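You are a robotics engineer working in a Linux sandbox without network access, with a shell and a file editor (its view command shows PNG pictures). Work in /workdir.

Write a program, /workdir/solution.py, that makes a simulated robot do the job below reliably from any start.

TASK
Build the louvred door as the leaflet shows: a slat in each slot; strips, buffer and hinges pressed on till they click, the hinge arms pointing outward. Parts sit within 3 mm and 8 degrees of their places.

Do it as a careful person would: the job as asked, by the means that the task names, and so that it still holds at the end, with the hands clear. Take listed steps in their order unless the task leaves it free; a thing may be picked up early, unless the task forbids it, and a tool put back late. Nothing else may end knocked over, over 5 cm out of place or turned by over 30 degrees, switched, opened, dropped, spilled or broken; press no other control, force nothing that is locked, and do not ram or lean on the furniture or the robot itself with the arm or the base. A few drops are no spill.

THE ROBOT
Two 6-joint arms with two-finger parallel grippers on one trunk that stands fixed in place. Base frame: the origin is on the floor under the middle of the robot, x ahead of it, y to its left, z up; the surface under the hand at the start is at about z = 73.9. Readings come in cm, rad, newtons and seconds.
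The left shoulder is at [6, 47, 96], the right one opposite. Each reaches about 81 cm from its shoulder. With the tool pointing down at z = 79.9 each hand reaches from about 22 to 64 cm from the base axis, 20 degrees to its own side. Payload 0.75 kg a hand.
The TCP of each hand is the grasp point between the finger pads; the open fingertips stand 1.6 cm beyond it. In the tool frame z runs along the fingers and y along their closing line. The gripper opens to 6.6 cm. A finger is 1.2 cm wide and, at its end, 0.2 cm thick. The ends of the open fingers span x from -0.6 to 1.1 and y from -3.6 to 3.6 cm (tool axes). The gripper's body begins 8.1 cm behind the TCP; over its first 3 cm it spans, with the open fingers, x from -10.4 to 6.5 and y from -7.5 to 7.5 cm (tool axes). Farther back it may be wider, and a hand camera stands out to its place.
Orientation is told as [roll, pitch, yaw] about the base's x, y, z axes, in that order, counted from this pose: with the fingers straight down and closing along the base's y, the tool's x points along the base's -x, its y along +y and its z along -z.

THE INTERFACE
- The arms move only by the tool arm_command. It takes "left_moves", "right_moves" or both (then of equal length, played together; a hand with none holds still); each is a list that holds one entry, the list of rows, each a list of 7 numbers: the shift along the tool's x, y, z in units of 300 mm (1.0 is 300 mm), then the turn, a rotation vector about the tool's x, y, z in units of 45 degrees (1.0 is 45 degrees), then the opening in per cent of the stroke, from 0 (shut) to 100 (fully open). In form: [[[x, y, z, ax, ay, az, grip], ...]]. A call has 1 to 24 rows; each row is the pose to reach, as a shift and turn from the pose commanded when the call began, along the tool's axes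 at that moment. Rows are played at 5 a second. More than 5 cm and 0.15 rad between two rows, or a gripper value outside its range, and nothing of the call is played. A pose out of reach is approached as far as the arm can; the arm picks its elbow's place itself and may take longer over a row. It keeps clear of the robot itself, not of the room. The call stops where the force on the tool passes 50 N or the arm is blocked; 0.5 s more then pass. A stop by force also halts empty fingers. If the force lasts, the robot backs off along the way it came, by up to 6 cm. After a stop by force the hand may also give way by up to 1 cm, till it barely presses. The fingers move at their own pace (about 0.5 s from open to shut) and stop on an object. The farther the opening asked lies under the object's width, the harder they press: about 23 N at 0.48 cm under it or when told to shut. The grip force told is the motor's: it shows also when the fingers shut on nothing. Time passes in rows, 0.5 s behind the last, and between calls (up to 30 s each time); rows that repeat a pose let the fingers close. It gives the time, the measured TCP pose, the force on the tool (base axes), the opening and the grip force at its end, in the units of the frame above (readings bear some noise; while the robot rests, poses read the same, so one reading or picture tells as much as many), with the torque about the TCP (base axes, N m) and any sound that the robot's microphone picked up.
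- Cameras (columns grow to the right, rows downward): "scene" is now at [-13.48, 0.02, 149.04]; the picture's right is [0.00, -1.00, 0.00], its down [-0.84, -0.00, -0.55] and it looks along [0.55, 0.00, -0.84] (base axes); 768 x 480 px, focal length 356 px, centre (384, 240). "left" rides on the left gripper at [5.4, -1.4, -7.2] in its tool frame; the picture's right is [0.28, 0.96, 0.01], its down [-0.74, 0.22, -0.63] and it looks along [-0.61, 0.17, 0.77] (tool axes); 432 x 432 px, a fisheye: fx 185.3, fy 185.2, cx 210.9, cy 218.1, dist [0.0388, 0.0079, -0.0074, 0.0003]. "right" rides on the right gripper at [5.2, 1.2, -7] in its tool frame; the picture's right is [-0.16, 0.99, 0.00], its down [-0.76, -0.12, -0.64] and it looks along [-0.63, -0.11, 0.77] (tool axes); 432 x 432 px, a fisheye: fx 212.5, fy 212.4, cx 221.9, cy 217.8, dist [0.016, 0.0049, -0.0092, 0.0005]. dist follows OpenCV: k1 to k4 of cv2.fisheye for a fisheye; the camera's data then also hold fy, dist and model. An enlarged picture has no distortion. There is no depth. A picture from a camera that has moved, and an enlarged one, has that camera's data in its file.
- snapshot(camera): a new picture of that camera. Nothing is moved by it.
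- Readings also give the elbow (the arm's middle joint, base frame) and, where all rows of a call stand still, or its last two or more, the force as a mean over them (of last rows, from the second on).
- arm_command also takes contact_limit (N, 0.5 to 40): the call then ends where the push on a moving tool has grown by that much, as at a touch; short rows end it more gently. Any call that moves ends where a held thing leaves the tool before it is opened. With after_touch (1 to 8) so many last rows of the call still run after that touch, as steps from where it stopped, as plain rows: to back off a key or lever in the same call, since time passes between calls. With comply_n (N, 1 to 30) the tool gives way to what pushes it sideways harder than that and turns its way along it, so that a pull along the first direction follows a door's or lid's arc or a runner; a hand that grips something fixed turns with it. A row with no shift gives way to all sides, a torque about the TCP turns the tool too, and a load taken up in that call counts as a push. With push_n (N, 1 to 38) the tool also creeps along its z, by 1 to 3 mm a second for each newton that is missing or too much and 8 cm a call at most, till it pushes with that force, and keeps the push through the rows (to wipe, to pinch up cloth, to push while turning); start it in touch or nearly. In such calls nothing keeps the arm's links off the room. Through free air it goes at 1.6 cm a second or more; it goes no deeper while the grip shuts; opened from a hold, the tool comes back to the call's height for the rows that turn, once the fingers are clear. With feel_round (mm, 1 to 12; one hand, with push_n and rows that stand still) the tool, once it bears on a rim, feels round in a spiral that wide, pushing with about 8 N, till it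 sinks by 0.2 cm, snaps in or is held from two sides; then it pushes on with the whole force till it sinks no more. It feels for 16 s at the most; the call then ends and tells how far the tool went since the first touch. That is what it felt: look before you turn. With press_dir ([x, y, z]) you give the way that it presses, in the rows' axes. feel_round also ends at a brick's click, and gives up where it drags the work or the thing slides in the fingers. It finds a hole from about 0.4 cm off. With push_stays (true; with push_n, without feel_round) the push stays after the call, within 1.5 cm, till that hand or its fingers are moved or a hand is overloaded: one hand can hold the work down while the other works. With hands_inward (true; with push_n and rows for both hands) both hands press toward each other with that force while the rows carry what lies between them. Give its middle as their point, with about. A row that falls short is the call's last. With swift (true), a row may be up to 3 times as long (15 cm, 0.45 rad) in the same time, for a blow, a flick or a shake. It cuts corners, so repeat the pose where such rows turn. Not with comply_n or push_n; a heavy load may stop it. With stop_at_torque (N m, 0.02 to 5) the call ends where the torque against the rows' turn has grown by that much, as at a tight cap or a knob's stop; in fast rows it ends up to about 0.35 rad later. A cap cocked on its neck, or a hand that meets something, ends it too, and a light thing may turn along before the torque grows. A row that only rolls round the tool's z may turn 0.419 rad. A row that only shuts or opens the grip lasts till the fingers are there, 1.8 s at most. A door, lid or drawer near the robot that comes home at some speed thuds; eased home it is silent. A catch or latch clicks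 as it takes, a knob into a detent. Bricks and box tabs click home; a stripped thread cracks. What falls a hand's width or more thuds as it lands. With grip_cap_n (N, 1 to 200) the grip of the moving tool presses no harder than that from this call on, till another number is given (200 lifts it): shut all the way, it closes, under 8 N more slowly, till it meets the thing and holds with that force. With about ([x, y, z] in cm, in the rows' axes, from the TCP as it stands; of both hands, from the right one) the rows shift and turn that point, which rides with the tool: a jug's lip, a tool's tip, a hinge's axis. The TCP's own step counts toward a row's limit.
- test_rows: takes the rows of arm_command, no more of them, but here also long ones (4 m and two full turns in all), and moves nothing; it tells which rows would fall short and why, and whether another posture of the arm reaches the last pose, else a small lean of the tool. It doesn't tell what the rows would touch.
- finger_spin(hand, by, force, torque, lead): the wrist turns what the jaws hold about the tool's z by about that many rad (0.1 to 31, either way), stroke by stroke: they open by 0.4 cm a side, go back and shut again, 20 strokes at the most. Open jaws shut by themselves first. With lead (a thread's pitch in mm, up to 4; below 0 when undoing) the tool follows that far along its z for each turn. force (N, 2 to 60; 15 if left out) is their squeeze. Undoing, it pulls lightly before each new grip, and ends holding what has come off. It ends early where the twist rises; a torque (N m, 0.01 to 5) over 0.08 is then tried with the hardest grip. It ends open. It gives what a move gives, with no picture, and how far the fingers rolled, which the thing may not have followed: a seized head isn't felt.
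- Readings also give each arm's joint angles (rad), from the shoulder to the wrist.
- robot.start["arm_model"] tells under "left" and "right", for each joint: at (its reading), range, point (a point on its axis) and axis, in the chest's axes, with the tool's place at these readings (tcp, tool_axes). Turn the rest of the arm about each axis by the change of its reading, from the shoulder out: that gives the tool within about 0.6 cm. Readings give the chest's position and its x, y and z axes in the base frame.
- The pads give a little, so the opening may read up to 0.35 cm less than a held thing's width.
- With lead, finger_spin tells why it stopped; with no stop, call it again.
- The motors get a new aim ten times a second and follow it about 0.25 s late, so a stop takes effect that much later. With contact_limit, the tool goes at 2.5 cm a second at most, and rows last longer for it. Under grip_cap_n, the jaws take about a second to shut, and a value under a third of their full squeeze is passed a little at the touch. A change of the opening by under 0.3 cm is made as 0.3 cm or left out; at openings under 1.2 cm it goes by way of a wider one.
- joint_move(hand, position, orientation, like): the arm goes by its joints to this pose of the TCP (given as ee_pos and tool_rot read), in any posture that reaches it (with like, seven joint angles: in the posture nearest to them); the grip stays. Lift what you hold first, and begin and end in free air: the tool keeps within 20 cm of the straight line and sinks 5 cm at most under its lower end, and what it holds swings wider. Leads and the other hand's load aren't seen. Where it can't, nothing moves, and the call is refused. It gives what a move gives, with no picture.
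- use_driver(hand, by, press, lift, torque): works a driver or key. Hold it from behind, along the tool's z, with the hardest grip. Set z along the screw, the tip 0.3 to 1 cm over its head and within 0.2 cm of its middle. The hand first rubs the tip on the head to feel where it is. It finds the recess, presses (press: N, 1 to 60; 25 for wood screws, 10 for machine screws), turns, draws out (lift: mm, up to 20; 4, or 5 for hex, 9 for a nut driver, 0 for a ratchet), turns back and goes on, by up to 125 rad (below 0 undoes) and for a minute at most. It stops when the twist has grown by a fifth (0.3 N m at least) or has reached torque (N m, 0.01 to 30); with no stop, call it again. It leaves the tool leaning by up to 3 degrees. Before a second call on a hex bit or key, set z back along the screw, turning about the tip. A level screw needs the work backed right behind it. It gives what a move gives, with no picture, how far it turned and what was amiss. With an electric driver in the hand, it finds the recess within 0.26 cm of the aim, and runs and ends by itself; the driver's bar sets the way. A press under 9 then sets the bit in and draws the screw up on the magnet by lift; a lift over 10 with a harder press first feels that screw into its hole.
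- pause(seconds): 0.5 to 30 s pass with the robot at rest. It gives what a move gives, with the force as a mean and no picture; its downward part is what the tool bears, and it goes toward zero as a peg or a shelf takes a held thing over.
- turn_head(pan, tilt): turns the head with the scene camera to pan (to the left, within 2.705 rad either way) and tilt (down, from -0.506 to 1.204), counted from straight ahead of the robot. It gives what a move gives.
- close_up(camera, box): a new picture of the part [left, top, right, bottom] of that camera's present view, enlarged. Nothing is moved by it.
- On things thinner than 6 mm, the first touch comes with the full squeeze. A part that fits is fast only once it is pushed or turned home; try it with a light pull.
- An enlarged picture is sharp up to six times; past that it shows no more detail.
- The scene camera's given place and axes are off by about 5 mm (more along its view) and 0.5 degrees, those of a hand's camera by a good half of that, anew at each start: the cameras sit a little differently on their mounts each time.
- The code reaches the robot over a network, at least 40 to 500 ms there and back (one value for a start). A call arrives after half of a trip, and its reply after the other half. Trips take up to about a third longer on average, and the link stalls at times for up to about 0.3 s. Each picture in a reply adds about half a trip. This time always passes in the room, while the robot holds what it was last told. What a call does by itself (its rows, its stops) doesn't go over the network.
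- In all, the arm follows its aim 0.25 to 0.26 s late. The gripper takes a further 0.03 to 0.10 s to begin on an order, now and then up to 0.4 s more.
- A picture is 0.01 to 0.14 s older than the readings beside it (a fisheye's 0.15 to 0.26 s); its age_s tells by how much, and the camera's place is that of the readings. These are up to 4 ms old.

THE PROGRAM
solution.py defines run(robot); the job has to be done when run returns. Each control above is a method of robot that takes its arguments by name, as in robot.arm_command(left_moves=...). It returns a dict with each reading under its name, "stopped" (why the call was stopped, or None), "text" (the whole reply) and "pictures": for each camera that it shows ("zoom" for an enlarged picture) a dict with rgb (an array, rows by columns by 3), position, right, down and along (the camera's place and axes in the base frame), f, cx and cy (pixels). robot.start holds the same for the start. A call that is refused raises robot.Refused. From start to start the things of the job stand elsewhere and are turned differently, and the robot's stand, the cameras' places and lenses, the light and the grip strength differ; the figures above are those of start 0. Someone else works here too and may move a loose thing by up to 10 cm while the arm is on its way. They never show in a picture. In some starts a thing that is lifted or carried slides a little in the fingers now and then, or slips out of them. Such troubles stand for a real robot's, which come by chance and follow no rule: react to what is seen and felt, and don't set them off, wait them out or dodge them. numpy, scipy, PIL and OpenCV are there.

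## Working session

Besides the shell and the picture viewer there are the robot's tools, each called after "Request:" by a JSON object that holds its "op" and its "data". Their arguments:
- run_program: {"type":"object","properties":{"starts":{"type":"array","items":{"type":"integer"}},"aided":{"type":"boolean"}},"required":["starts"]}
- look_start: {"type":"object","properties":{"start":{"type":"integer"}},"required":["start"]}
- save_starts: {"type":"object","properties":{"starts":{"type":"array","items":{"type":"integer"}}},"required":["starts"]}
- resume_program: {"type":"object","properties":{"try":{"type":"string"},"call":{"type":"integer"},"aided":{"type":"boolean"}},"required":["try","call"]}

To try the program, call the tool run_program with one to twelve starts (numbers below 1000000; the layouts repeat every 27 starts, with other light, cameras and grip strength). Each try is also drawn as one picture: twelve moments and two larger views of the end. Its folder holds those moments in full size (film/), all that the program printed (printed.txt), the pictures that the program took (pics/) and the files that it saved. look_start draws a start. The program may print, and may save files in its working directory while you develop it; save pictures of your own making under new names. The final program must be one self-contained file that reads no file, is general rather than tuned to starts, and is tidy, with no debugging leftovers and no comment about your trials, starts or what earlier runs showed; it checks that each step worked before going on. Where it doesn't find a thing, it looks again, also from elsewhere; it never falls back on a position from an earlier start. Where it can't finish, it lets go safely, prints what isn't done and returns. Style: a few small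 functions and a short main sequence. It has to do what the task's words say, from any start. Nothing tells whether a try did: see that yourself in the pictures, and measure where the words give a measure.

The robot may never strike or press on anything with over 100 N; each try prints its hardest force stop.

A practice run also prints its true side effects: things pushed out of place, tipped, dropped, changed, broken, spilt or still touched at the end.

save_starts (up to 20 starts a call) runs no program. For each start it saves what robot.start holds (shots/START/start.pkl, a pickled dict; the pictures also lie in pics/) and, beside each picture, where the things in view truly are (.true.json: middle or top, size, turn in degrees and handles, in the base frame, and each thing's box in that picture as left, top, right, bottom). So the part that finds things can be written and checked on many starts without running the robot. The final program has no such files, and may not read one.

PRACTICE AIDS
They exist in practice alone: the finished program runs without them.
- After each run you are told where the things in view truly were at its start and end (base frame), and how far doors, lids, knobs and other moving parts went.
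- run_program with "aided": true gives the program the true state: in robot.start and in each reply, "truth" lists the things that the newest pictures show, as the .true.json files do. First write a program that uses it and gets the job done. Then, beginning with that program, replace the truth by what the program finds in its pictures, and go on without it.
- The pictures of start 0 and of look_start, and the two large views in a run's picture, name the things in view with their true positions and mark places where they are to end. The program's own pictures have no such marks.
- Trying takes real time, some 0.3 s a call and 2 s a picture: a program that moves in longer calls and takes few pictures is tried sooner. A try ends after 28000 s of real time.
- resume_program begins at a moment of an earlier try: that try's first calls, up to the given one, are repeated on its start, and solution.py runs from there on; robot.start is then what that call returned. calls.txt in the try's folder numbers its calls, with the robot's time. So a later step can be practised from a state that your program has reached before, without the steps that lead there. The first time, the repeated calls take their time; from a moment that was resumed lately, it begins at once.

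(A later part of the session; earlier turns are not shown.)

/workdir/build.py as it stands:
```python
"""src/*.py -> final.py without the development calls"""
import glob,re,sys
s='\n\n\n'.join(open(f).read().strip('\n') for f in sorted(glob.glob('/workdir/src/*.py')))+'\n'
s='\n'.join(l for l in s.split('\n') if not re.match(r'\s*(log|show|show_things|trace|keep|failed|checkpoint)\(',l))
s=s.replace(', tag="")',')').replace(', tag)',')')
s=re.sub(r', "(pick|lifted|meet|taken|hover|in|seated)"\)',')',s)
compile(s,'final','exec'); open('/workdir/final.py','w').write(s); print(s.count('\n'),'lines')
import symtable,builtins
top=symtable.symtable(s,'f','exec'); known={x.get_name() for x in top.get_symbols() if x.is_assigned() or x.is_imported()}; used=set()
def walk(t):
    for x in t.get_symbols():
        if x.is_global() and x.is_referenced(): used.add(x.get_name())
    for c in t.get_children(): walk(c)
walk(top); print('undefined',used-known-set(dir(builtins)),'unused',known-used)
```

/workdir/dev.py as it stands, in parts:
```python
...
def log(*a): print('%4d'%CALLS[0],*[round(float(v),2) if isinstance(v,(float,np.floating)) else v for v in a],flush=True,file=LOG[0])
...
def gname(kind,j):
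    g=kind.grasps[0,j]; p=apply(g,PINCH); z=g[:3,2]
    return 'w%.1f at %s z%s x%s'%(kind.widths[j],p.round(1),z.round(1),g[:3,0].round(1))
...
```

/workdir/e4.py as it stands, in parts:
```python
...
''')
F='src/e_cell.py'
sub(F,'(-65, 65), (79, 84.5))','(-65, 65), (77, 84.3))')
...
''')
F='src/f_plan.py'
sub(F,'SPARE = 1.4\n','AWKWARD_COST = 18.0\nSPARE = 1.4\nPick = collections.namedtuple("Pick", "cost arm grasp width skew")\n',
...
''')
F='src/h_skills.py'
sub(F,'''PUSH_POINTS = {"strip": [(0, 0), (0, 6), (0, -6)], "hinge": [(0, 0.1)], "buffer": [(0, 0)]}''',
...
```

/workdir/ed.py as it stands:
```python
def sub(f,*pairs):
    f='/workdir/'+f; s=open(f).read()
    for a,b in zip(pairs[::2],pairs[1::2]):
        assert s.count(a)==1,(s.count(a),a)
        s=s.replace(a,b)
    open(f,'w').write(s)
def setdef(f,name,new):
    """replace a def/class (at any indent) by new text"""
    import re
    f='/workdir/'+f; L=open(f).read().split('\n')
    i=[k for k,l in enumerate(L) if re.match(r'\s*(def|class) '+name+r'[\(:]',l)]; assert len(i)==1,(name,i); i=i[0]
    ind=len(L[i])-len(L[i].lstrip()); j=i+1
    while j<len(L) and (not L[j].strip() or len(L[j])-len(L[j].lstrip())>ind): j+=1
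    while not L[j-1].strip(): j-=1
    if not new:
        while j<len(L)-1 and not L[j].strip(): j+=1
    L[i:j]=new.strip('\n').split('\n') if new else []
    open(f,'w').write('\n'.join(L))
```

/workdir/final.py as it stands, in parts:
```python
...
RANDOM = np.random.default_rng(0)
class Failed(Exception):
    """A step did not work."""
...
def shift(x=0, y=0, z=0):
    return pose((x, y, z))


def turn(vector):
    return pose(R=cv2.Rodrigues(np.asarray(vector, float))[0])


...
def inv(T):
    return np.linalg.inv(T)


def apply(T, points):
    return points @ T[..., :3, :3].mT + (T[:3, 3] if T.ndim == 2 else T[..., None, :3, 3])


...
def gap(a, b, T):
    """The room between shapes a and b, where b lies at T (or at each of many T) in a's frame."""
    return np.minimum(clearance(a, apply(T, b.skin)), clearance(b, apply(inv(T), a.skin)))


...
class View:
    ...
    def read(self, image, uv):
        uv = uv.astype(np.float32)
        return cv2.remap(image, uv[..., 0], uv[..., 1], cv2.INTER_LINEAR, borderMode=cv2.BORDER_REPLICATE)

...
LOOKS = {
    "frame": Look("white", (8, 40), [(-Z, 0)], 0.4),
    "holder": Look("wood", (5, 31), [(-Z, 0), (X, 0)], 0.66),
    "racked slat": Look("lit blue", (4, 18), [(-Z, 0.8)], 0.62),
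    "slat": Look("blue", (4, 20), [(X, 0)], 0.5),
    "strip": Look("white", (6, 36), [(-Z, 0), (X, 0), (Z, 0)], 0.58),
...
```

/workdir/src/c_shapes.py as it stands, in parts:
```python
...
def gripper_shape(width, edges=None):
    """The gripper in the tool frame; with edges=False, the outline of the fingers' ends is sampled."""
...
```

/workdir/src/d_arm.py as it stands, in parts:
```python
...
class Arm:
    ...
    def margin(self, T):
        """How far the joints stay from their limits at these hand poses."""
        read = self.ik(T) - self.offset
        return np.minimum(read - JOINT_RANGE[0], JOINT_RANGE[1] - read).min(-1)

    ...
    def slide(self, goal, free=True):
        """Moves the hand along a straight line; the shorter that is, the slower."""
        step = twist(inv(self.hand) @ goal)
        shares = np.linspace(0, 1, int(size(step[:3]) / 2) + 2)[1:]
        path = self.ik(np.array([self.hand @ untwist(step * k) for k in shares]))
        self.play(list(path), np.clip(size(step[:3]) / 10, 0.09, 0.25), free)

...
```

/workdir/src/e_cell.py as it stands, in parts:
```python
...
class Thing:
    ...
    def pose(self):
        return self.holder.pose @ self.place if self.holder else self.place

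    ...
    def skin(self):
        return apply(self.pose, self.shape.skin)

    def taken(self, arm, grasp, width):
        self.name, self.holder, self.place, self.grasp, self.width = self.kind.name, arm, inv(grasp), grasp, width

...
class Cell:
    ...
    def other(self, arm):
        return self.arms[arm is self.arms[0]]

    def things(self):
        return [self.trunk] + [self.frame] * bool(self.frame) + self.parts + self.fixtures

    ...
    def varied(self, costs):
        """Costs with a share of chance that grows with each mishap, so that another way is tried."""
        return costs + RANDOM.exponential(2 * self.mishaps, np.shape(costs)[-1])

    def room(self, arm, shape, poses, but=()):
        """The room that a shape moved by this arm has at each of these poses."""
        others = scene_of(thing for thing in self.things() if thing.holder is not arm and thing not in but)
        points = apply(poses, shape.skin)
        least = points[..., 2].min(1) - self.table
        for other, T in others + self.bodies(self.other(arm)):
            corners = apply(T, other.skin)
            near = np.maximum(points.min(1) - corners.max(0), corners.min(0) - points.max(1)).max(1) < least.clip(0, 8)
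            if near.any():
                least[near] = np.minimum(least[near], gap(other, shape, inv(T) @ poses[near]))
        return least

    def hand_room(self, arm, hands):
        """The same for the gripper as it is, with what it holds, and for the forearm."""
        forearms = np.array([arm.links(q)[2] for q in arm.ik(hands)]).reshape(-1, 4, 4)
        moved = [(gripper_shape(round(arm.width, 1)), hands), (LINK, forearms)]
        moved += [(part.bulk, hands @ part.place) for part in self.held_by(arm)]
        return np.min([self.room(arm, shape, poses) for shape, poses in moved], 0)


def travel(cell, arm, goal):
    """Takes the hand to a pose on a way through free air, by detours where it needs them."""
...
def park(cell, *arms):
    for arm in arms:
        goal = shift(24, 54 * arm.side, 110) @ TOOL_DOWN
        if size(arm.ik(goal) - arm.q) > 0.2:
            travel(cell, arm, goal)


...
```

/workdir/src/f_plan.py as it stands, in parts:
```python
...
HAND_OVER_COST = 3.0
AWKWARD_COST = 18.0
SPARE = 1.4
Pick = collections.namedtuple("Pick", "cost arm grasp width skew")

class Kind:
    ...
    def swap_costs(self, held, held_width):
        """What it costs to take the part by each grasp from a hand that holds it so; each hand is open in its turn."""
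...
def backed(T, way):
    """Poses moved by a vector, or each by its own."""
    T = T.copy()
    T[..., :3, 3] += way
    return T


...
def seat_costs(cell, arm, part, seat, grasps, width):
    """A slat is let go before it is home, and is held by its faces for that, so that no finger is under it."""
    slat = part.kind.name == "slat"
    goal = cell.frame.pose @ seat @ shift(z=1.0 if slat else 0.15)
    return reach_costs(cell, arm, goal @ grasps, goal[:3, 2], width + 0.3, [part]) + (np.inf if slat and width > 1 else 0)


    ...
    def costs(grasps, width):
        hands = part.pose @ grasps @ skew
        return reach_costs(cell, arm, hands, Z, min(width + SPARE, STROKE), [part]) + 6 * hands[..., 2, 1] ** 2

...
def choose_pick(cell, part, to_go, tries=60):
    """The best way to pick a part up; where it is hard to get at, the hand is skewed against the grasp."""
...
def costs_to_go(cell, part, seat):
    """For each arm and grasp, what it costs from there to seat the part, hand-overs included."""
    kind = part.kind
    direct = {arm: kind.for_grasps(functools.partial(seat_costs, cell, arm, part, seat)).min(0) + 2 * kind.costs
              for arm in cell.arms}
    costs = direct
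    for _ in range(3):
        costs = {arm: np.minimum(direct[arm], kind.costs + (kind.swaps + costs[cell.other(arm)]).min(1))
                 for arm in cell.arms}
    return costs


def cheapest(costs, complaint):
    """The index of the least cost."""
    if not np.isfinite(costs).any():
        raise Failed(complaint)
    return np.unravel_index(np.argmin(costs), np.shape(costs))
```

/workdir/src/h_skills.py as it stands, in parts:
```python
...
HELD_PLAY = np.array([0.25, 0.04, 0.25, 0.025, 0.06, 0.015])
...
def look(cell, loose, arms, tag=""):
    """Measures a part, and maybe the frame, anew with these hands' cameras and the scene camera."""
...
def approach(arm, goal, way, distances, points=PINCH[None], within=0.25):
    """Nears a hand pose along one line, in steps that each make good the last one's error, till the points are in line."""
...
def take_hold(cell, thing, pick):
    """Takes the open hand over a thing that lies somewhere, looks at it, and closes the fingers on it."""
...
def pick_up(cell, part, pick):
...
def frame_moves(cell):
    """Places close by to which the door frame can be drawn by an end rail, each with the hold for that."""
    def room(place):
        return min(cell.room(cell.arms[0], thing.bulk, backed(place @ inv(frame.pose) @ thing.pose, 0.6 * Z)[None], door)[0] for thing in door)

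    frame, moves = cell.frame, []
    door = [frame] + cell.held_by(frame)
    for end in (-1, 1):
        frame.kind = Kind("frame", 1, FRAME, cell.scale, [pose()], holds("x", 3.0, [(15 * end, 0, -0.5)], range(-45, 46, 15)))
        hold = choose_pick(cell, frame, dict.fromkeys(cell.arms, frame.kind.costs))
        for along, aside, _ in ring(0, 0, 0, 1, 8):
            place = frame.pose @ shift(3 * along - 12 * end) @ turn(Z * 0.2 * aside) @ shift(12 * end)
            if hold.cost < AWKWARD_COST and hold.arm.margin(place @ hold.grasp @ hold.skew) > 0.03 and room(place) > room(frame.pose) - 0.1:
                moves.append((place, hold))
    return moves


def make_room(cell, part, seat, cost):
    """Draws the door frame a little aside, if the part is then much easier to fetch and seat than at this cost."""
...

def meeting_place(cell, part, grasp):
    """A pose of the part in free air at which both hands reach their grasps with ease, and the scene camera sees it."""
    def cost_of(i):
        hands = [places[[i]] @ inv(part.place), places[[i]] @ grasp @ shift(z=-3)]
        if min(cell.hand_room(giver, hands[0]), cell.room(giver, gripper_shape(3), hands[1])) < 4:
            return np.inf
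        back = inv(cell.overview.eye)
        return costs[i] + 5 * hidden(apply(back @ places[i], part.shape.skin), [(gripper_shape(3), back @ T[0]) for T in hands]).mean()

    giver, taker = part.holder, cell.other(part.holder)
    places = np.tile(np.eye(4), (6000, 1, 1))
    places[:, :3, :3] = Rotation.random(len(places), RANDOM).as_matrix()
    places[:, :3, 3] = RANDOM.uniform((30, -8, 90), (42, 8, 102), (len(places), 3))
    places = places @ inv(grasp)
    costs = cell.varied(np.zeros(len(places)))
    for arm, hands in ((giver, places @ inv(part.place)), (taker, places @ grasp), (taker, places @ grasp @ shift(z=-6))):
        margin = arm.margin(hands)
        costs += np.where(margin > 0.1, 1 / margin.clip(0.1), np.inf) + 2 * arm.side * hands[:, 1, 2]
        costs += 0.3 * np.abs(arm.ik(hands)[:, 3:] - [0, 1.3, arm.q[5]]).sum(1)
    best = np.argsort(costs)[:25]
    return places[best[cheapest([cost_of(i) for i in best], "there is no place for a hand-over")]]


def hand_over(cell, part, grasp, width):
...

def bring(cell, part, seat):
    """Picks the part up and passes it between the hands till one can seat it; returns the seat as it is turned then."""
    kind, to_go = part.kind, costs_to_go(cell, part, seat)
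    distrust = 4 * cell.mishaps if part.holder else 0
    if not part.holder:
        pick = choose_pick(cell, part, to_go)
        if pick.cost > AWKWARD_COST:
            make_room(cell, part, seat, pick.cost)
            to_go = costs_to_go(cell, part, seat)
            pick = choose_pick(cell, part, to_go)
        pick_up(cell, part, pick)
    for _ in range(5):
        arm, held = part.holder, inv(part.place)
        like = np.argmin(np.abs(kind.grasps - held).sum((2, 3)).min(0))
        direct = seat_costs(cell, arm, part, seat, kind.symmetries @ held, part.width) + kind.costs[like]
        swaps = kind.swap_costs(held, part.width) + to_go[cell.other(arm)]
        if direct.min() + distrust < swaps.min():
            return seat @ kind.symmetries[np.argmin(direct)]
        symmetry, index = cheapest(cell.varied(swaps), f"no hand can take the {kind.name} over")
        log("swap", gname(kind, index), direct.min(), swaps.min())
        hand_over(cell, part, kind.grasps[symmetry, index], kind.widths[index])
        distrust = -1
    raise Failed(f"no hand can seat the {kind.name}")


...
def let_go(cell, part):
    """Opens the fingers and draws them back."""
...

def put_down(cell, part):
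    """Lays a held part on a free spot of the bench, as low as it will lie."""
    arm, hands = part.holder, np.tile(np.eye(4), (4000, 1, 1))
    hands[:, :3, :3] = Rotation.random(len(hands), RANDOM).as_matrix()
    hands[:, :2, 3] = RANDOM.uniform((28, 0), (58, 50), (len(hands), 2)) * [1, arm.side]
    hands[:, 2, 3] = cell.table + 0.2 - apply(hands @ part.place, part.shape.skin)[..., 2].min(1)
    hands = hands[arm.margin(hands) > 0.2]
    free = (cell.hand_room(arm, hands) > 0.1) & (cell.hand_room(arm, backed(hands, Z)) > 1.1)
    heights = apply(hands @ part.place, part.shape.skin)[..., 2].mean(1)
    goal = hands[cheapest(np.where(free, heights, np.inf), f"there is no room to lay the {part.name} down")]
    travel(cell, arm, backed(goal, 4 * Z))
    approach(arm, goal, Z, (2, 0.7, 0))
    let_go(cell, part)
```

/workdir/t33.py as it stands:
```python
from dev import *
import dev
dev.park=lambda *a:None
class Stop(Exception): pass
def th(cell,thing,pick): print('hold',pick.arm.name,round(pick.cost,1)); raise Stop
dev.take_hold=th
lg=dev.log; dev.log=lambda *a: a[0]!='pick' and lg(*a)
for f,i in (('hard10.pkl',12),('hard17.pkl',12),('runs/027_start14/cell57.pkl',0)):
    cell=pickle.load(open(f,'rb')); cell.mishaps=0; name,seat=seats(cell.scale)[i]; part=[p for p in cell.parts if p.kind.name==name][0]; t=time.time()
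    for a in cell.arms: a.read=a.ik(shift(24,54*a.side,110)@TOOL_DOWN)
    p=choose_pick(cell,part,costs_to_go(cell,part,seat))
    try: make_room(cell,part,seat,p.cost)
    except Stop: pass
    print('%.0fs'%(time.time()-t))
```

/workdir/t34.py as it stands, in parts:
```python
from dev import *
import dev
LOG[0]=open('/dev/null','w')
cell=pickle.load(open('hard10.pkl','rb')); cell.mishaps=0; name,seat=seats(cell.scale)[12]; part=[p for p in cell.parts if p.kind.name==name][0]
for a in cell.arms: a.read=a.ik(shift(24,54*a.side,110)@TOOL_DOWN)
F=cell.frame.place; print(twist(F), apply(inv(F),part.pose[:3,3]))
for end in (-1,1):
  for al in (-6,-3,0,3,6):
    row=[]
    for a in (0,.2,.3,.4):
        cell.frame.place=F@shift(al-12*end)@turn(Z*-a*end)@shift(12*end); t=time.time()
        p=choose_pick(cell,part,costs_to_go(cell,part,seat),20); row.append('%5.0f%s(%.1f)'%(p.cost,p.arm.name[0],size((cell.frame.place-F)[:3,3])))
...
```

```bash
cd /workdir && cp -r src bak/src_e4 && cat > e5.py <<'E'
from ed import *
sub('src/e_cell.py','''        least = points[..., 2].min(1) - self.table
''','''        least = points[..., 2].min(1) - min([self.table] + [thing.skin[:, 2].min() for thing in but])
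''')
sub('src/f_plan.py','''AWKWARD_COST = 18.0
''','''AWKWARD_COST = 18.0
LAY_DOWN_COST = 16.0
''','''    """For each arm and grasp, what it costs from there to seat the part, hand-overs included."""''',
'''    """For each arm and grasp, what it costs from there to seat the part; it may be handed over or laid down on the way."""''',
'''                 for arm in cell.arms}
    return costs''','''                 for arm in cell.arms}
    return {arm: np.minimum(costs[arm], LAY_DOWN_COST + kind.costs) for arm in cell.arms}''')
setdef('src/h_skills.py','pick_up','')
sub('src/h_skills.py','''def meeting_place(''','''def pick_up(cell, part, seat):
    """Picks a part up in the way that leads best to its seat."""
    pick = choose_pick(cell, part, costs_to_go(cell, part, seat))
    if pick.cost > AWKWARD_COST:
        make_room(cell, part, seat, pick.cost)
        pick = choose_pick(cell, part, costs_to_go(cell, part, seat))
    if not np.isfinite(pick.cost):
        raise Failed(f"no hand can get at the {part.kind.name}")
    take_hold(cell, part, pick)
    part.taken(pick.arm, pick.grasp, pick.width)
    pick.arm.slide(backed(pick.arm.hand, 5 * Z))
    look(cell, {part: HELD_PLAY}, [pick.arm], "lifted")


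def put_down(cell, part):
    """Lays a held part on a free spot of the bench, as low as it will lie."""
    arm, downs = part.holder, [down for down, _ in LOOKS[part.name].rests]
    rests = np.array([pose(R=Rotation.align_vectors(-Z, down)[0].as_matrix()) @ turn(Y * roll) @ symmetry
                      for down in downs for roll in np.linspace(-1.5, 1.5, 11) for symmetry in part.kind.symmetries])
    rests[:, 2, 3] = cell.table + 0.15 - apply(rests, part.shape.skin)[..., 2].min(1)
    rests = rests[apply(rests @ inv(part.place), gripper_shape(part.width).skin)[..., 2].min(1) > cell.table]
    sites = np.array([shift(x, y * arm.side) @ turn(Z * yaw) for x, y, yaw in RANDOM.uniform((30, 0, -np.pi), (54, 50, np.pi), (100, 3))])
    hands = (sites[:, None] @ rests @ inv(part.place)).reshape(-1, 4, 4)
    hands = RANDOM.permutation(hands[arm.margin(hands) > 0.25])[:1500]
    hands = hands[cell.hand_room(arm, hands) > 0]
    heights = apply(hands @ part.place, part.shape.skin)[..., 2].mean(1)
    nearest = np.min([gap(thing.bulk, part.bulk, inv(thing.pose) @ hands @ part.place) for thing in cell.things() if thing is not part], 0)
    goal = hands[cheapest(10 * heights - nearest.clip(None, 6) + 2 * hands[:, 2, 2], f"there is no room to lay the {part.name} down")]
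    park(cell, cell.other(arm))
    travel(cell, arm, backed(goal, 4 * Z))
    approach(arm, goal, Z, (2, 0.7, 0))
    let_go(cell, part)


def meeting_place(''')
s=open('src/h_skills.py').read(); i=s.rindex('def put_down'); open('src/h_skills.py','w').write(s[:i].rstrip('\n')+'\n')
setdef('src/h_skills.py','bring','''
def bring(cell, part, seat):
    """Picks the part up and changes the grip on it till a hand can seat it; returns the seat as it is turned then."""
    kind, distrust = part.kind, 4 * cell.mishaps if part.holder else 0
    for _ in range(6):
        if not part.holder:
            pick_up(cell, part, seat)
        arm, held = part.holder, inv(part.place)
        like = np.argmin(np.abs(kind.grasps - held).sum((2, 3)).min(0))
        direct = seat_costs(cell, arm, part, seat, kind.symmetries @ held, part.width) + kind.costs[like]
        swaps = kind.swap_costs(held, part.width) + costs_to_go(cell, part, seat)[cell.other(arm)]
        log("bring", direct.min(), swaps.min(), distrust)
        if direct.min() + distrust < min(swaps.min(), LAY_DOWN_COST):
            return seat @ kind.symmetries[np.argmin(direct)]
        if swaps.min() + distrust / 2 < LAY_DOWN_COST:
            symmetry, index = np.unravel_index(np.argmin(cell.varied(swaps)), swaps.shape)
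            log("swap", gname(kind, index))
            hand_over(cell, part, kind.grasps[symmetry, index], kind.widths[index])
        else:
            put_down(cell, part)
        distrust = -1
    raise Failed(f"no hand can seat the {kind.name}")
''')
E
python e5.py && python build.py && python t34.py
```

```text
1787 lines
undefined set() unused {'run'}
[42.219  1.986 77.939  0.     0.    -1.532] [ 6.395 16.375 -3.065]
-1 -6   infl(6.0)    53r(6.2)    53r(6.5)    52r(6.9) 0.8s
-1 -3   infl(3.0)   infl(3.6)   infl(4.3)    53r(5.1) 0.7s
-1 0   infl(0.0)   infl(2.4)   infl(3.6)   infl(4.8) 0.8s
-1 3   infl(3.0)   infl(4.0)   infl(5.0)   infl(6.1) 0.8s
-1 6   infl(6.0)   infl(6.7)   infl(7.4)   infl(8.4) 0.7s
1 -6   infl(6.0)    58r(6.7)    25r(7.4)    24r(8.4) 0.7s
1 -3   infl(3.0)   infl(4.0)    54r(5.0)    26r(6.1) 0.7s
1 0   infl(0.0)    52r(2.4)    26r(3.6)    24r(4.8) 0.8s
1 3   infl(3.0)    51r(3.6)    28r(4.3)    44r(5.1) 0.7s
1 6    59r(6.0)    45r(6.2)    55r(6.5)    24r(6.9) 0.8s
```

```bash
cd /workdir && cat > e6.py <<'E'
from ed import *
sub('src/f_plan.py','LAY_DOWN_COST = 16.0','LAY_DOWN_COST = 15.0',
'''    return {arm: np.minimum(costs[arm], LAY_DOWN_COST + kind.costs) for arm in cell.arms}''',
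'''    return {arm: np.minimum(costs[arm], fresh_start(costs) + kind.costs) for arm in cell.arms}


def fresh_start(to_go):
    """What it costs to lay a part down and to seat it from there."""
    return LAY_DOWN_COST + min(costs.min() for costs in to_go.values())''')
sub('src/h_skills.py','0.2 * aside','0.3 * aside',
'''        arm, held = part.holder, inv(part.place)
''','''        arm, held, to_go = part.holder, inv(part.place), costs_to_go(cell, part, seat)
''','costs_to_go(cell, part, seat)[cell.other(arm)]','to_go[cell.other(arm)]',
'min(swaps.min(), LAY_DOWN_COST)','min(swaps.min(), fresh_start(to_go))','distrust / 2 < LAY_DOWN_COST','distrust / 2 < fresh_start(to_go)')
E
python e6.py && python build.py && python t33.py && cat sol_dev.py && grep -n "=====" runs/027_start10/log.txt | tail -3
```

```text
1792 lines
undefined set() unused {'run'}
   0 make room inf [inf inf inf inf inf inf inf inf 48. 27.]
hold right 0.8
10s
   0 make room 38.03 [44.  7.  5.  8. 23.  8.  5. 17.  7.]
hold right 0.9
15s
   0 make room inf [inf inf inf  4.]
hold left 0.5
2s
import sys; sys.path.insert(0,'/workdir')
import dev
def run(robot): dev.dev_run(robot)
304: 678 ===== hinge 10
356: 791 ===== hinge 11
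389: 866 ===== buffer 12
```

```bash
cd /workdir && cp sol_dev.py solution.py && nproc
```

```text
2
```

Request:
{"op": "run_program", "data": {"starts": [37,39,41,44,45,28,29,33,35,36], "aided": true}}

```text
start 37: the program ran to its end; ended at 1667 s after 1139 calls; force stops 0; side effects: none; picture: runs/028_start37/film.png
truly, at the start (base frame, cm): door frame middle [42.2, 2.1, 76.5], turned -88.0 degrees; louvre slat middle [36.7, 46.5, 76.7], turned 167.0 degrees; louvre slat middle [37.2, 43.1, 76.7], turned 168.0 degrees; louvre slat middle [36.6, 40.1, 76.7], turned 168.0 degrees; louvre slat middle [35.9, 37.0, 76.7], turned 168.0 degrees; louvre slat middle [35.2, 34.0, 76.7], turned 168.0 degrees; louvre slat middle [34.5, 30.9, 76.7], turned 168.0 degrees; louvre slat middle [33.8, 27.9, 76.7], turned 168.0 degrees; louvre slat middle [33.1, 24.8, 76.7], turned 168.0 degrees; cover strip middle [49.7, -22.8, 75.0], turned -177.0 degrees; cover strip middle [47.9, -28.3, 75.0], turned 10.0 degrees; door hinge middle [66.8, -39.1, 76.3], turned -117.0 degrees; door hinge middle [28.0, -23.5, 76.3], turned 104.0 degrees; door buffer middle [58.9, -3.7, 75.0], turned -94.0 degrees; slat rack middle [35.5, 35.5, 75.2], turned -103.0 degrees; hinge holder middle [44.0, -39.4, 77.8], turned 102.0 degrees
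truly, at the end (base frame, cm): door frame middle [39.0, 2.6, 76.5], turned -105.0 degrees; louvre slat middle [41.8, 13.1, 76.1], turned 75.0 degrees; louvre slat middle [40.9, 10.2, 76.1], turned 75.0 degrees; louvre slat middle [40.1, 7.1, 76.1], turned 75.0 degrees; louvre slat middle [39.3, 4.1, 76.1], turned 75.0 degrees; louvre slat middle [38.5, 1.1, 76.1], turned 75.0 degrees; louvre slat middle [37.7, -1.9, 76.1], turned 75.0 degrees; louvre slat middle [36.9, -5.0, 76.1], turned 75.0 degrees; louvre slat middle [36.1, -8.0, 76.1], turned 75.0 degrees; cover strip middle [31.1, 4.7, 78.6], turned -105.0 degrees; cover strip middle [46.9, 0.5, 78.6], turned 75.0 degrees; door hinge middle [48.3, -11.1, 78.7], turned -104.0 degrees; door hinge middle [53.8, 10.0, 78.7], turned -105.0 degrees; door buffer middle [28.6, 5.3, 78.1], turned -116.0 degrees; cupboard top middle [34.9, 65.9, 77.4], turned -175.0 degrees; board rest middle [34.8, 61.6, 74.8], turned -83.0 degrees
961 FAILED the buffer is not where it should be
982 FAILED the buffer is not where it should be
1005 FAILED the buffer is not where it should be
1028 FAILED the buffer is not where it should be
The door is built.
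real 1624 cpu 180

start 39: the program ran to its end; ended at 1629 s after 1102 calls; force stops 1, the hardest at 50 N; side effects: none; picture: runs/028_start39/film.png
truly, at the start (base frame, cm): door frame middle [48.0, 3.8, 76.6], turned 178.0 degrees; louvre slat middle [48.6, 50.4, 76.8], turned 97.0 degrees; louvre slat middle [48.6, 47.2, 76.8], turned 97.0 degrees; louvre slat middle [48.5, 44.0, 76.8], turned 97.0 degrees; louvre slat middle [48.5, 40.8, 76.8], turned 97.0 degrees; louvre slat middle [48.5, 37.6, 76.8], turned 97.0 degrees; louvre slat middle [48.4, 34.5, 76.8], turned 97.0 degrees; louvre slat middle [48.4, 31.3, 76.8], turned 97.0 degrees; louvre slat middle [48.3, 28.1, 76.8], turned 97.0 degrees; cover strip middle [70.3, -20.3, 75.1], turned 89.0 degrees; cover strip middle [51.0, -23.4, 75.1], turned 3.0 degrees; door hinge middle [35.3, -29.7, 75.7], turned 13.0 degrees; door hinge middle [44.8, -42.6, 76.5], turned -1.0 degrees; door buffer middle [54.3, -16.1, 75.1], turned -109.0 degrees; slat rack middle [48.5, 39.2, 75.3], turned -91.0 degrees; hinge holder middle [52.0, -33.7, 75.2], turned -83.0 degrees
truly, at the end (base frame, cm): door frame middle [48.0, 3.8, 76.6], turned 179.0 degrees; louvre slat middle [59.1, 3.4, 76.2], turned 179.0 degrees; louvre slat middle [55.9, 3.5, 76.2], turned 179.0 degrees; louvre slat middle [52.8, 3.7, 76.2], turned 179.0 degrees; louvre slat middle [49.6, 3.7, 76.2], turned 179.0 degrees; louvre slat middle [46.4, 3.9, 76.2], turned 179.0 degrees; louvre slat middle [43.2, 3.9, 76.2], turned 179.0 degrees; louvre slat middle [40.1, 4.0, 76.2], turned 179.0 degrees; louvre slat middle [36.9, 4.0, 76.2], turned 179.0 degrees; cover strip middle [47.8, -4.5, 78.7], turned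 -1.0 degrees; cover strip middle [48.3, 12.0, 78.7], turned 179.0 degrees; door hinge middle [58.9, -9.2, 78.9], turned 179.0 degrees; door hinge middle [36.6, -8.6, 78.9], turned 179.0 degrees; door buffer middle [48.3, 14.7, 78.3], turned 12.0 degrees; cupboard top middle [39.2, 67.5, 77.5], turned -177.0 degrees; board rest middle [40.1, 64.2, 75.0], turned -84.0 degrees
990 FAILED the left arm stopped: stopped in row 6 (left hand): the force on the tool passed its limit at 50 N (the readin
The door is built.
real 1571 cpu 165

start 41: the program ran to its end; ended at 1265 s after 875 calls; force stops 0; side effects: none; picture: runs/028_start41/film.png
truly, at the start (base frame, cm): door frame middle [40.7, 7.0, 77.1], turned 174.0 degrees; louvre slat middle [49.5, 44.6, 77.3], turned 85.0 degrees; louvre slat middle [49.2, 41.4, 77.3], turned 85.0 degrees; louvre slat middle [48.9, 38.2, 77.3], turned 85.0 degrees; louvre slat middle [48.6, 35.1, 77.3], turned 85.0 degrees; louvre slat middle [48.3, 31.9, 77.3], turned 85.0 degrees; louvre slat middle [48.0, 28.8, 77.3], turned 85.0 degrees; louvre slat middle [47.7, 25.6, 77.3], turned 85.0 degrees; louvre slat middle [47.5, 22.4, 77.3], turned 85.0 degrees; cover strip middle [62.1, -9.9, 75.6], turned 85.0 degrees; cover strip middle [41.1, -18.7, 75.6], turned -18.0 degrees; door hinge middle [60.1, -32.8, 76.9], turned -94.0 degrees; door hinge middle [63.6, -42.0, 76.9], turned -54.0 degrees; door buffer middle [28.2, -24.3, 75.6], turned -56.0 degrees; slat rack middle [48.5, 33.5, 75.8], turned -95.0 degrees; hinge holder middle [40.7, -33.9, 75.6], turned 84.0 degrees
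truly, at the end (base frame, cm): door frame middle [43.4, 6.1, 77.1], turned 174.0 degrees; louvre slat middle [54.4, 4.9, 76.6], turned 174.0 degrees; louvre slat middle [51.3, 5.1, 76.6], turned 174.0 degrees; louvre slat middle [48.1, 5.6, 76.6], turned 174.0 degrees; louvre slat middle [45.0, 6.0, 76.6], turned 174.0 degrees; louvre slat middle [41.8, 6.3, 76.6], turned 174.0 degrees; louvre slat middle [38.7, 6.7, 76.6], turned 174.0 degrees; louvre slat middle [35.5, 7.1, 76.6], turned 174.0 degrees; louvre slat middle [32.4, 7.4, 76.6], turned 174.0 degrees; cover strip middle [44.3, 14.3, 79.2], turned 173.0 degrees; cover strip middle [42.5, -2.1, 79.2], turned -6.0 degrees; door hinge middle [53.1, -7.7, 79.3], turned 174.0 degrees; door hinge middle [31.0, -5.2, 79.3], turned 174.0 degrees; door buffer middle [44.6, 16.9, 78.8], turned -105.0 degrees; plinth clip middle [40.8, -70.8, 76.9], turned -96.0 degrees; hinge holder middle [40.7, -33.9, 75.6], turned 84.0 degrees
The door is built.
real 1251 cpu 142

start 44: the program ran to its end; ended at 2275 s after 1182 calls; force stops 0; side effects: none; picture: runs/028_start44/film.png
truly, at the start (base frame, cm): door frame middle [44.2, 2.8, 75.5], turned -96.0 degrees; louvre slat middle [42.3, 47.5, 75.7], turned 157.0 degrees; louvre slat middle [41.5, 44.6, 75.7], turned 157.0 degrees; louvre slat middle [40.4, 42.0, 75.7], turned 157.0 degrees; louvre slat middle [39.3, 39.3, 75.7], turned 157.0 degrees; louvre slat middle [38.1, 36.7, 75.7], turned 157.0 degrees; louvre slat middle [37.0, 34.0, 75.7], turned 157.0 degrees; louvre slat middle [35.8, 31.3, 75.7], turned 157.0 degrees; louvre slat middle [34.7, 28.7, 75.7], turned 157.0 degrees; cover strip middle [41.1, -18.5, 74.2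], turned 1.0 degrees; cover strip middle [39.5, -22.4, 74.2], turned -178.0 degrees; door hinge middle [35.5, -40.5, 75.4], turned -120.0 degrees; door hinge middle [66.5, -31.3, 75.4], turned 41.0 degrees; door buffer middle [57.7, -13.4, 74.2], turned 136.0 degrees; hinge holder middle [38.4, -31.9, 74.2], turned -95.0 degrees; slat rack middle [38.7, 38.0, 74.4], turned -113.0 degrees
truly, at the end (base frame, cm): door frame middle [44.3, 3.3, 75.5], turned -95.0 degrees; louvre slat middle [44.9, 10.5, 75.2], turned 85.0 degrees; louvre slat middle [44.7, 7.6, 75.2], turned 85.0 degrees; louvre slat middle [45.1, 13.4, 75.2], turned -95.0 degrees; louvre slat middle [44.3, 4.7, 75.2], turned 85.0 degrees; louvre slat middle [44.1, 1.8, 75.2], turned 85.0 degrees; louvre slat middle [44.0, -1.1, 75.2], turned 85.0 degrees; louvre slat middle [43.7, -3.9, 75.2], turned 85.0 degrees; louvre slat middle [43.5, -6.8, 75.2], turned 85.0 degrees; cover strip middle [36.8, 3.9, 77.5], turned 86.0 degrees; cover strip middle [51.8, 2.7, 77.5], turned -94.0 degrees; door hinge middle [54.9, -7.8, 77.6], turned -95.0 degrees; door hinge middle [56.6, 12.5, 77.6], turned -94.0 degrees; door buffer middle [34.3, 4.1, 77.0], turned -130.0 degrees; plinth clip middle [39.4, -68.6, 75.7], turned -95.0 degrees; slat rack middle [38.6, 37.8, 74.4], turned -114.0 degrees
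1087 FAILED the buffer is not between the right fingers
1134 FAILED the buffer is not where it should be
The door is built.
real 2070 cpu 191

start 45: the program ran to its end; ended at 1907 s after 1247 calls; force stops 0; side effects: none; picture: runs/028_start45/film.png
truly, at the start (base frame, cm): door frame middle [39.5, -8.0, 75.3], turned -19.0 degrees; louvre slat middle [52.3, 31.9, 75.5], turned 68.0 degrees; louvre slat middle [51.1, 29.1, 75.5], turned 68.0 degrees; louvre slat middle [50.0, 26.2, 75.5], turned 68.0 degrees; louvre slat middle [48.8, 23.4, 75.5], turned 68.0 degrees; louvre slat middle [47.7, 20.6, 75.5], turned 68.0 degrees; louvre slat middle [46.6, 17.7, 75.5], turned 68.0 degrees; louvre slat middle [45.4, 14.9, 75.5], turned 68.0 degrees; louvre slat middle [44.3, 12.0, 75.5], turned 68.0 degrees; cover strip middle [31.5, -34.1, 73.9], turned -10.0 degrees; cover strip middle [35.2, -41.1, 73.9], turned -9.0 degrees; door hinge middle [55.5, -50.6, 74.4], turned 5.0 degrees; door hinge middle [27.1, -25.9, 74.4], turned -84.0 degrees; door buffer middle [38.7, -58.3, 73.9], turned -171.0 degrees; hinge holder middle [31.2, -47.3, 73.9], turned -100.0 degrees; slat rack middle [48.3, 22.0, 74.1], turned -112.0 degrees
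truly, at the end (base frame, cm): door frame middle [39.5, -10.3, 75.3], turned -31.0 degrees; louvre slat middle [30.4, -4.7, 74.9], turned 149.0 degrees; louvre slat middle [33.0, -6.3, 74.9], turned 149.0 degrees; louvre slat middle [35.6, -8.0, 74.9], turned 149.0 degrees; louvre slat middle [38.3, -9.4, 74.9], turned 149.0 degrees; louvre slat middle [40.9, -11.1, 74.9], turned 149.0 degrees; louvre slat middle [43.4, -12.7, 74.9], turned 149.0 degrees; louvre slat middle [46.1, -14.2, 74.9], turned 149.0 degrees; louvre slat middle [48.7, -15.9, 74.9], turned 149.0 degrees; cover strip middle [35.4, -17.1, 77.4], turned 149.0 degrees; cover strip middle [43.6, -3.5, 77.4], turned 149.0 degrees; door hinge middle [55.0, -5.4, 77.5], turned -31.0 degrees; door hinge middle [36.6, 5.7, 77.5], turned -30.0 degrees; door buffer middle [34.1, -19.3, 76.9], turned -90.0 degrees; corner post middle [40.8, 69.5, 81.1], turned -105.0 degrees; hinge holder middle [31.2, -47.3, 73.9], turned -100.0 degrees
244 FAILED the slat does not go in
The door is built.
real 1856 cpu 172

start 28: the program ran to its end; ended at 1786 s after 1151 calls; force stops 0; side effects: none; picture: runs/028_start28/film.png
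truly, at the start (base frame, cm): door frame middle [39.7, 12.3, 76.3], turned 0.0 degrees; louvre slat middle [37.9, 53.0, 76.5], turned 100.0 degrees; louvre slat middle [38.4, 50.1, 76.5], turned 100.0 degrees; louvre slat middle [38.9, 47.2, 76.5], turned 100.0 degrees; louvre slat middle [39.5, 44.3, 76.5], turned 100.0 degrees; louvre slat middle [40.0, 41.4, 76.5], turned 100.0 degrees; louvre slat middle [40.5, 38.4, 76.5], turned 100.0 degrees; louvre slat middle [41.0, 35.5, 76.5], turned 100.0 degrees; louvre slat middle [41.5, 32.6, 76.5], turned 100.0 degrees; cover strip middle [43.2, -12.5, 74.9], turned 0.0 degrees; cover strip middle [41.2, -34.8, 74.9], turned -178.0 degrees; door hinge middle [70.3, -20.5, 76.2], turned -125.0 degrees; door hinge middle [50.1, -5.1, 75.5], turned -57.0 degrees; door buffer middle [35.4, -3.2, 74.9], turned 112.0 degrees; slat rack middle [39.7, 42.8, 75.1], turned -80.0 degrees; hinge holder middle [40.9, -28.7, 75.0], turned -87.0 degrees
truly, at the end (base frame, cm): door frame middle [37.3, 15.4, 76.3], turned 12.0 degrees; louvre slat middle [27.3, 13.2, 75.9], turned 12.0 degrees; louvre slat middle [30.1, 13.8, 75.9], turned 12.0 degrees; louvre slat middle [33.0, 14.4, 75.9], turned 12.0 degrees; louvre slat middle [35.9, 15.1, 75.9], turned 12.0 degrees; louvre slat middle [38.8, 15.7, 75.9], turned 12.0 degrees; louvre slat middle [41.7, 16.3, 75.9], turned 12.0 degrees; louvre slat middle [44.6, 17.0, 75.9], turned 12.0 degrees; louvre slat middle [47.5, 17.6, 75.9], turned 12.0 degrees; cover strip middle [39.0, 7.9, 78.3], turned 12.0 degrees; cover strip middle [35.7, 22.9, 78.3], turned -168.0 degrees; door hinge middle [45.0, 29.1, 78.4], turned 12.0 degrees; door hinge middle [24.7, 24.8, 78.4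], turned 12.0 degrees; door buffer middle [39.5, 5.5, 77.9], turned -71.0 degrees; cupboard top middle [38.1, 70.5, 77.5], turned 171.0 degrees; slat rack middle [39.7, 42.7, 75.1], turned -80.0 degrees
219 FAILED the slat does not go in
875 FAILED the hinge is not where it should be
The door is built.
real 1786 cpu 187

start 29: the program ran to its end; ended at 2653 s after 1539 calls; force stops 0; side effects: none; picture: runs/028_start29/film.png
truly, at the start (base frame, cm): door frame middle [44.5, -3.1, 77.3], turned -87.0 degrees; louvre slat middle [31.9, 42.9, 77.5], turned 122.0 degrees; louvre slat middle [33.6, 40.1, 77.5], turned 122.0 degrees; louvre slat middle [35.3, 37.4, 77.5], turned 122.0 degrees; louvre slat middle [37.0, 34.7, 77.5], turned 122.0 degrees; louvre slat middle [38.7, 32.0, 77.5], turned 122.0 degrees; louvre slat middle [40.4, 29.3, 77.5], turned 122.0 degrees; louvre slat middle [42.1, 26.5, 77.5], turned 122.0 degrees; louvre slat middle [43.8, 23.8, 77.5], turned 122.0 degrees; cover strip middle [47.5, -26.1, 75.8], turned 0.0 degrees; cover strip middle [45.9, -45.7, 75.8], turned -1.0 degrees; door hinge middle [69.5, -34.6, 77.1], turned -86.0 degrees; door hinge middle [51.3, -31.3, 76.4], turned -97.0 degrees; door buffer middle [33.8, -30.8, 75.7], turned 35.0 degrees; slat rack middle [37.9, 33.3, 76.0], turned -58.0 degrees; hinge holder middle [46.8, -37.3, 75.8], turned -86.0 degrees
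truly, at the end (base frame, cm): door frame middle [45.2, -2.8, 77.3], turned -88.0 degrees; louvre slat middle [44.9, 2.0, 76.8], turned 92.0 degrees; louvre slat middle [45.1, -1.3, 76.8], turned 92.0 degrees; louvre slat middle [45.2, -4.5, 76.8], turned 92.0 degrees; louvre slat middle [45.3, -7.7, 76.8], turned 92.0 degrees; louvre slat middle [44.8, 8.4, 76.8], turned 92.0 degrees; louvre slat middle [44.9, 5.2, 76.8], turned 92.0 degrees; louvre slat middle [45.5, -10.9, 76.8], turned 92.0 degrees; louvre slat middle [45.7, -14.1, 76.8], turned 92.0 degrees; cover strip middle [36.9, -3.2, 79.4], turned 93.0 degrees; cover strip middle [53.5, -2.5, 79.4], turned -88.0 degrees; door hinge middle [58.5, -13.5, 79.6], turned -88.0 degrees; door hinge middle [57.5, 9.0, 79.6], turned -87.0 degrees; door buffer middle [34.2, -3.3, 78.9], turned -169.0 degrees; corner post middle [29.9, 75.6, 82.2], turned -73.0 degrees; cupboard top middle [38.3, 61.1, 78.2], turned -173.0 degrees
529 FAILED the slat is not where it should be
665 FAILED the slat is not where it should be
725 FAILED the slat is not where it should be
839 FAILED the slat is not where it should be
899 FAILED the slat is not where it should be
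The door is built.
real 2546 cpu 522

start 33: the program ran to its end; ended at 1563 s after 1086 calls; force stops 0; side effects: none; picture: runs/028_start33/film.png
truly, at the start (base frame, cm): door frame middle [38.4, -6.8, 76.6], turned -80.0 degrees; louvre slat middle [37.8, 40.9, 76.8], turned 101.0 degrees; louvre slat middle [38.4, 37.8, 76.8], turned 101.0 degrees; louvre slat middle [39.0, 34.7, 76.8], turned 101.0 degrees; louvre slat middle [39.6, 31.6, 76.8], turned 101.0 degrees; louvre slat middle [40.3, 28.5, 76.8], turned 101.0 degrees; louvre slat middle [40.9, 25.4, 76.8], turned 101.0 degrees; louvre slat middle [41.5, 22.3, 76.8], turned 101.0 degrees; louvre slat middle [42.1, 19.1, 76.8], turned 101.0 degrees; cover strip middle [50.4, -27.2, 75.2], turned 10.0 degrees; cover strip middle [50.6, -48.6, 75.2], turned 11.0 degrees; door hinge middle [64.6, -35.1, 75.8], turned 6.0 degrees; door hinge middle [66.8, -29.3, 76.5], turned 77.0 degrees; door buffer middle [53.3, -32.9, 75.1], turned -57.0 degrees; hinge holder middle [48.7, -41.7, 75.2], turned -78.0 degrees; slat rack middle [39.9, 30.0, 75.4], turned -79.0 degrees
truly, at the end (base frame, cm): door frame middle [38.2, -6.4, 76.6], turned -81.0 degrees; louvre slat middle [36.4, 4.5, 76.2], turned 99.0 degrees; louvre slat middle [36.9, 1.4, 76.2], turned 99.0 degrees; louvre slat middle [37.3, -1.7, 76.2], turned 99.0 degrees; louvre slat middle [37.9, -4.9, 76.2], turned 99.0 degrees; louvre slat middle [38.4, -8.0, 76.2], turned 99.0 degrees; louvre slat middle [38.9, -11.1, 76.2], turned 99.0 degrees; louvre slat middle [39.5, -14.2, 76.2], turned 99.0 degrees; louvre slat middle [40.0, -17.3, 76.2], turned 99.0 degrees; cover strip middle [30.0, -7.7, 78.8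], turned 99.0 degrees; cover strip middle [46.3, -5.0, 78.8], turned -81.0 degrees; door hinge middle [52.4, -15.3, 78.9], turned -81.0 degrees; door hinge middle [48.8, 6.6, 78.9], turned -81.0 degrees; door buffer middle [27.4, -8.1, 78.3], turned 110.0 degrees; corner post middle [19.5, 71.1, 81.5], turned -66.0 degrees; cupboard top middle [24.9, 59.4, 77.5], turned -165.0 degrees
The door is built.
real 1624 cpu 159

start 35: the program ran to its end; ended at 1952 s after 1308 calls; force stops 0; side effects: none; picture: runs/028_start35/film.png
truly, at the start (base frame, cm): door frame middle [41.6, -1.0, 76.3], turned -91.0 degrees; louvre slat middle [54.0, 43.2, 76.5], turned -164.0 degrees; louvre slat middle [54.8, 40.4, 76.5], turned -164.0 degrees; louvre slat middle [55.5, 37.7, 76.5], turned -164.0 degrees; louvre slat middle [56.2, 35.0, 76.5], turned -164.0 degrees; louvre slat middle [57.0, 32.3, 76.5], turned -164.0 degrees; louvre slat middle [56.3, 29.2, 76.5], turned -165.0 degrees; louvre slat middle [58.5, 26.9, 76.5], turned -164.0 degrees; louvre slat middle [59.2, 24.2, 76.5], turned -164.0 degrees; cover strip middle [60.2, -19.3, 75.0], turned -87.0 degrees; cover strip middle [42.0, -28.6, 75.0], turned 178.0 degrees; door hinge middle [47.2, -42.8, 76.1], turned 48.0 degrees; door hinge middle [42.8, -43.1, 75.6], turned -85.0 degrees; door buffer middle [52.2, -24.6, 75.0], turned -154.0 degrees; hinge holder middle [44.3, -37.9, 75.0], turned -90.0 degrees; slat rack middle [56.6, 33.7, 75.2], turned -75.0 degrees
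truly, at the end (base frame, cm): door frame middle [42.7, -0.3, 76.3], turned -91.0 degrees; louvre slat middle [42.8, 9.5, 75.9], turned 89.0 degrees; louvre slat middle [42.8, 6.7, 75.9], turned 89.0 degrees; louvre slat middle [42.8, 3.9, 75.9], turned 89.0 degrees; louvre slat middle [42.7, 1.1, 75.9], turned 89.0 degrees; louvre slat middle [42.6, -1.7, 75.9], turned 89.0 degrees; louvre slat middle [42.5, -4.5, 75.9], turned 89.0 degrees; louvre slat middle [42.5, -7.3, 75.9], turned 89.0 degrees; louvre slat middle [42.4, -10.1, 75.9], turned 89.0 degrees; cover strip middle [35.4, -0.1, 78.2], turned -91.0 degrees; cover strip middle [50.0, -0.4, 78.2], turned 89.0 degrees; door hinge middle [53.7, -10.3, 78.3], turned -92.0 degrees; door hinge middle [54.0, 9.3, 78.3], turned -91.0 degrees; door buffer middle [33.1, -0.1, 77.7], turned -22.0 degrees; plinth clip middle [39.7, -73.7, 76.3], turned -97.0 degrees; hinge holder middle [44.3, -37.9, 75.0], turned -90.0 degrees
The door is built.
real 2053 cpu 302

start 36: the program ran to its end; ended at 1670 s after 1125 calls; force stops 0; side effects: none; picture: runs/028_start36/film.png
truly, at the start (base frame, cm): door frame middle [47.0, -8.0, 76.9], turned -92.0 degrees; louvre slat middle [52.6, 39.2, 77.1], turned 114.0 degrees; louvre slat middle [51.7, 36.2, 77.1], turned 114.0 degrees; louvre slat middle [50.7, 33.2, 77.1], turned 114.0 degrees; louvre slat middle [49.8, 30.2, 77.1], turned 114.0 degrees; louvre slat middle [48.9, 27.2, 77.1], turned 114.0 degrees; louvre slat middle [48.0, 24.2, 77.1], turned 114.0 degrees; louvre slat middle [47.1, 21.2, 77.1], turned 114.0 degrees; louvre slat middle [46.1, 18.2, 77.1], turned 114.0 degrees; cover strip middle [48.4, -31.1, 75.4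], turned 6.0 degrees; cover strip middle [55.1, -35.9, 75.4], turned 2.0 degrees; door hinge middle [60.6, -51.8, 76.0], turned -80.0 degrees; door hinge middle [39.6, -52.2, 76.7], turned 19.0 degrees; door buffer middle [48.8, -53.2, 75.4], turned -118.0 degrees; hinge holder middle [49.0, -44.2, 75.5], turned -92.0 degrees; slat rack middle [49.4, 28.7, 75.6], turned -107.0 degrees
truly, at the end (base frame, cm): door frame middle [47.1, -8.2, 76.9], turned -91.0 degrees; louvre slat middle [47.4, 2.8, 76.5], turned 89.0 degrees; louvre slat middle [47.2, -0.3, 76.5], turned 89.0 degrees; louvre slat middle [47.1, -3.5, 76.5], turned 89.0 degrees; louvre slat middle [47.2, -6.6, 76.5], turned 89.0 degrees; louvre slat middle [47.1, -9.8, 76.5], turned 89.0 degrees; louvre slat middle [47.1, -12.9, 76.5], turned 89.0 degrees; louvre slat middle [47.0, -16.0, 76.5], turned 89.0 degrees; louvre slat middle [46.9, -19.2, 76.5], turned 89.0 degrees; cover strip middle [39.0, -8.0, 79.0], turned -91.0 degrees; cover strip middle [55.3, -8.4, 79.0], turned 89.0 degrees; door hinge middle [59.9, 2.5, 79.1], turned -91.0 degrees; door hinge middle [59.4, -19.5, 79.1], turned -93.0 degrees; door buffer middle [36.3, -7.9, 78.5], turned -35.0 degrees; corner post middle [40.0, 75.3, 82.1], turned -88.0 degrees; corner post middle [45.9, 75.5, 82.1], turned -88.0 degrees
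The door is built.
real 1636 cpu 179
```

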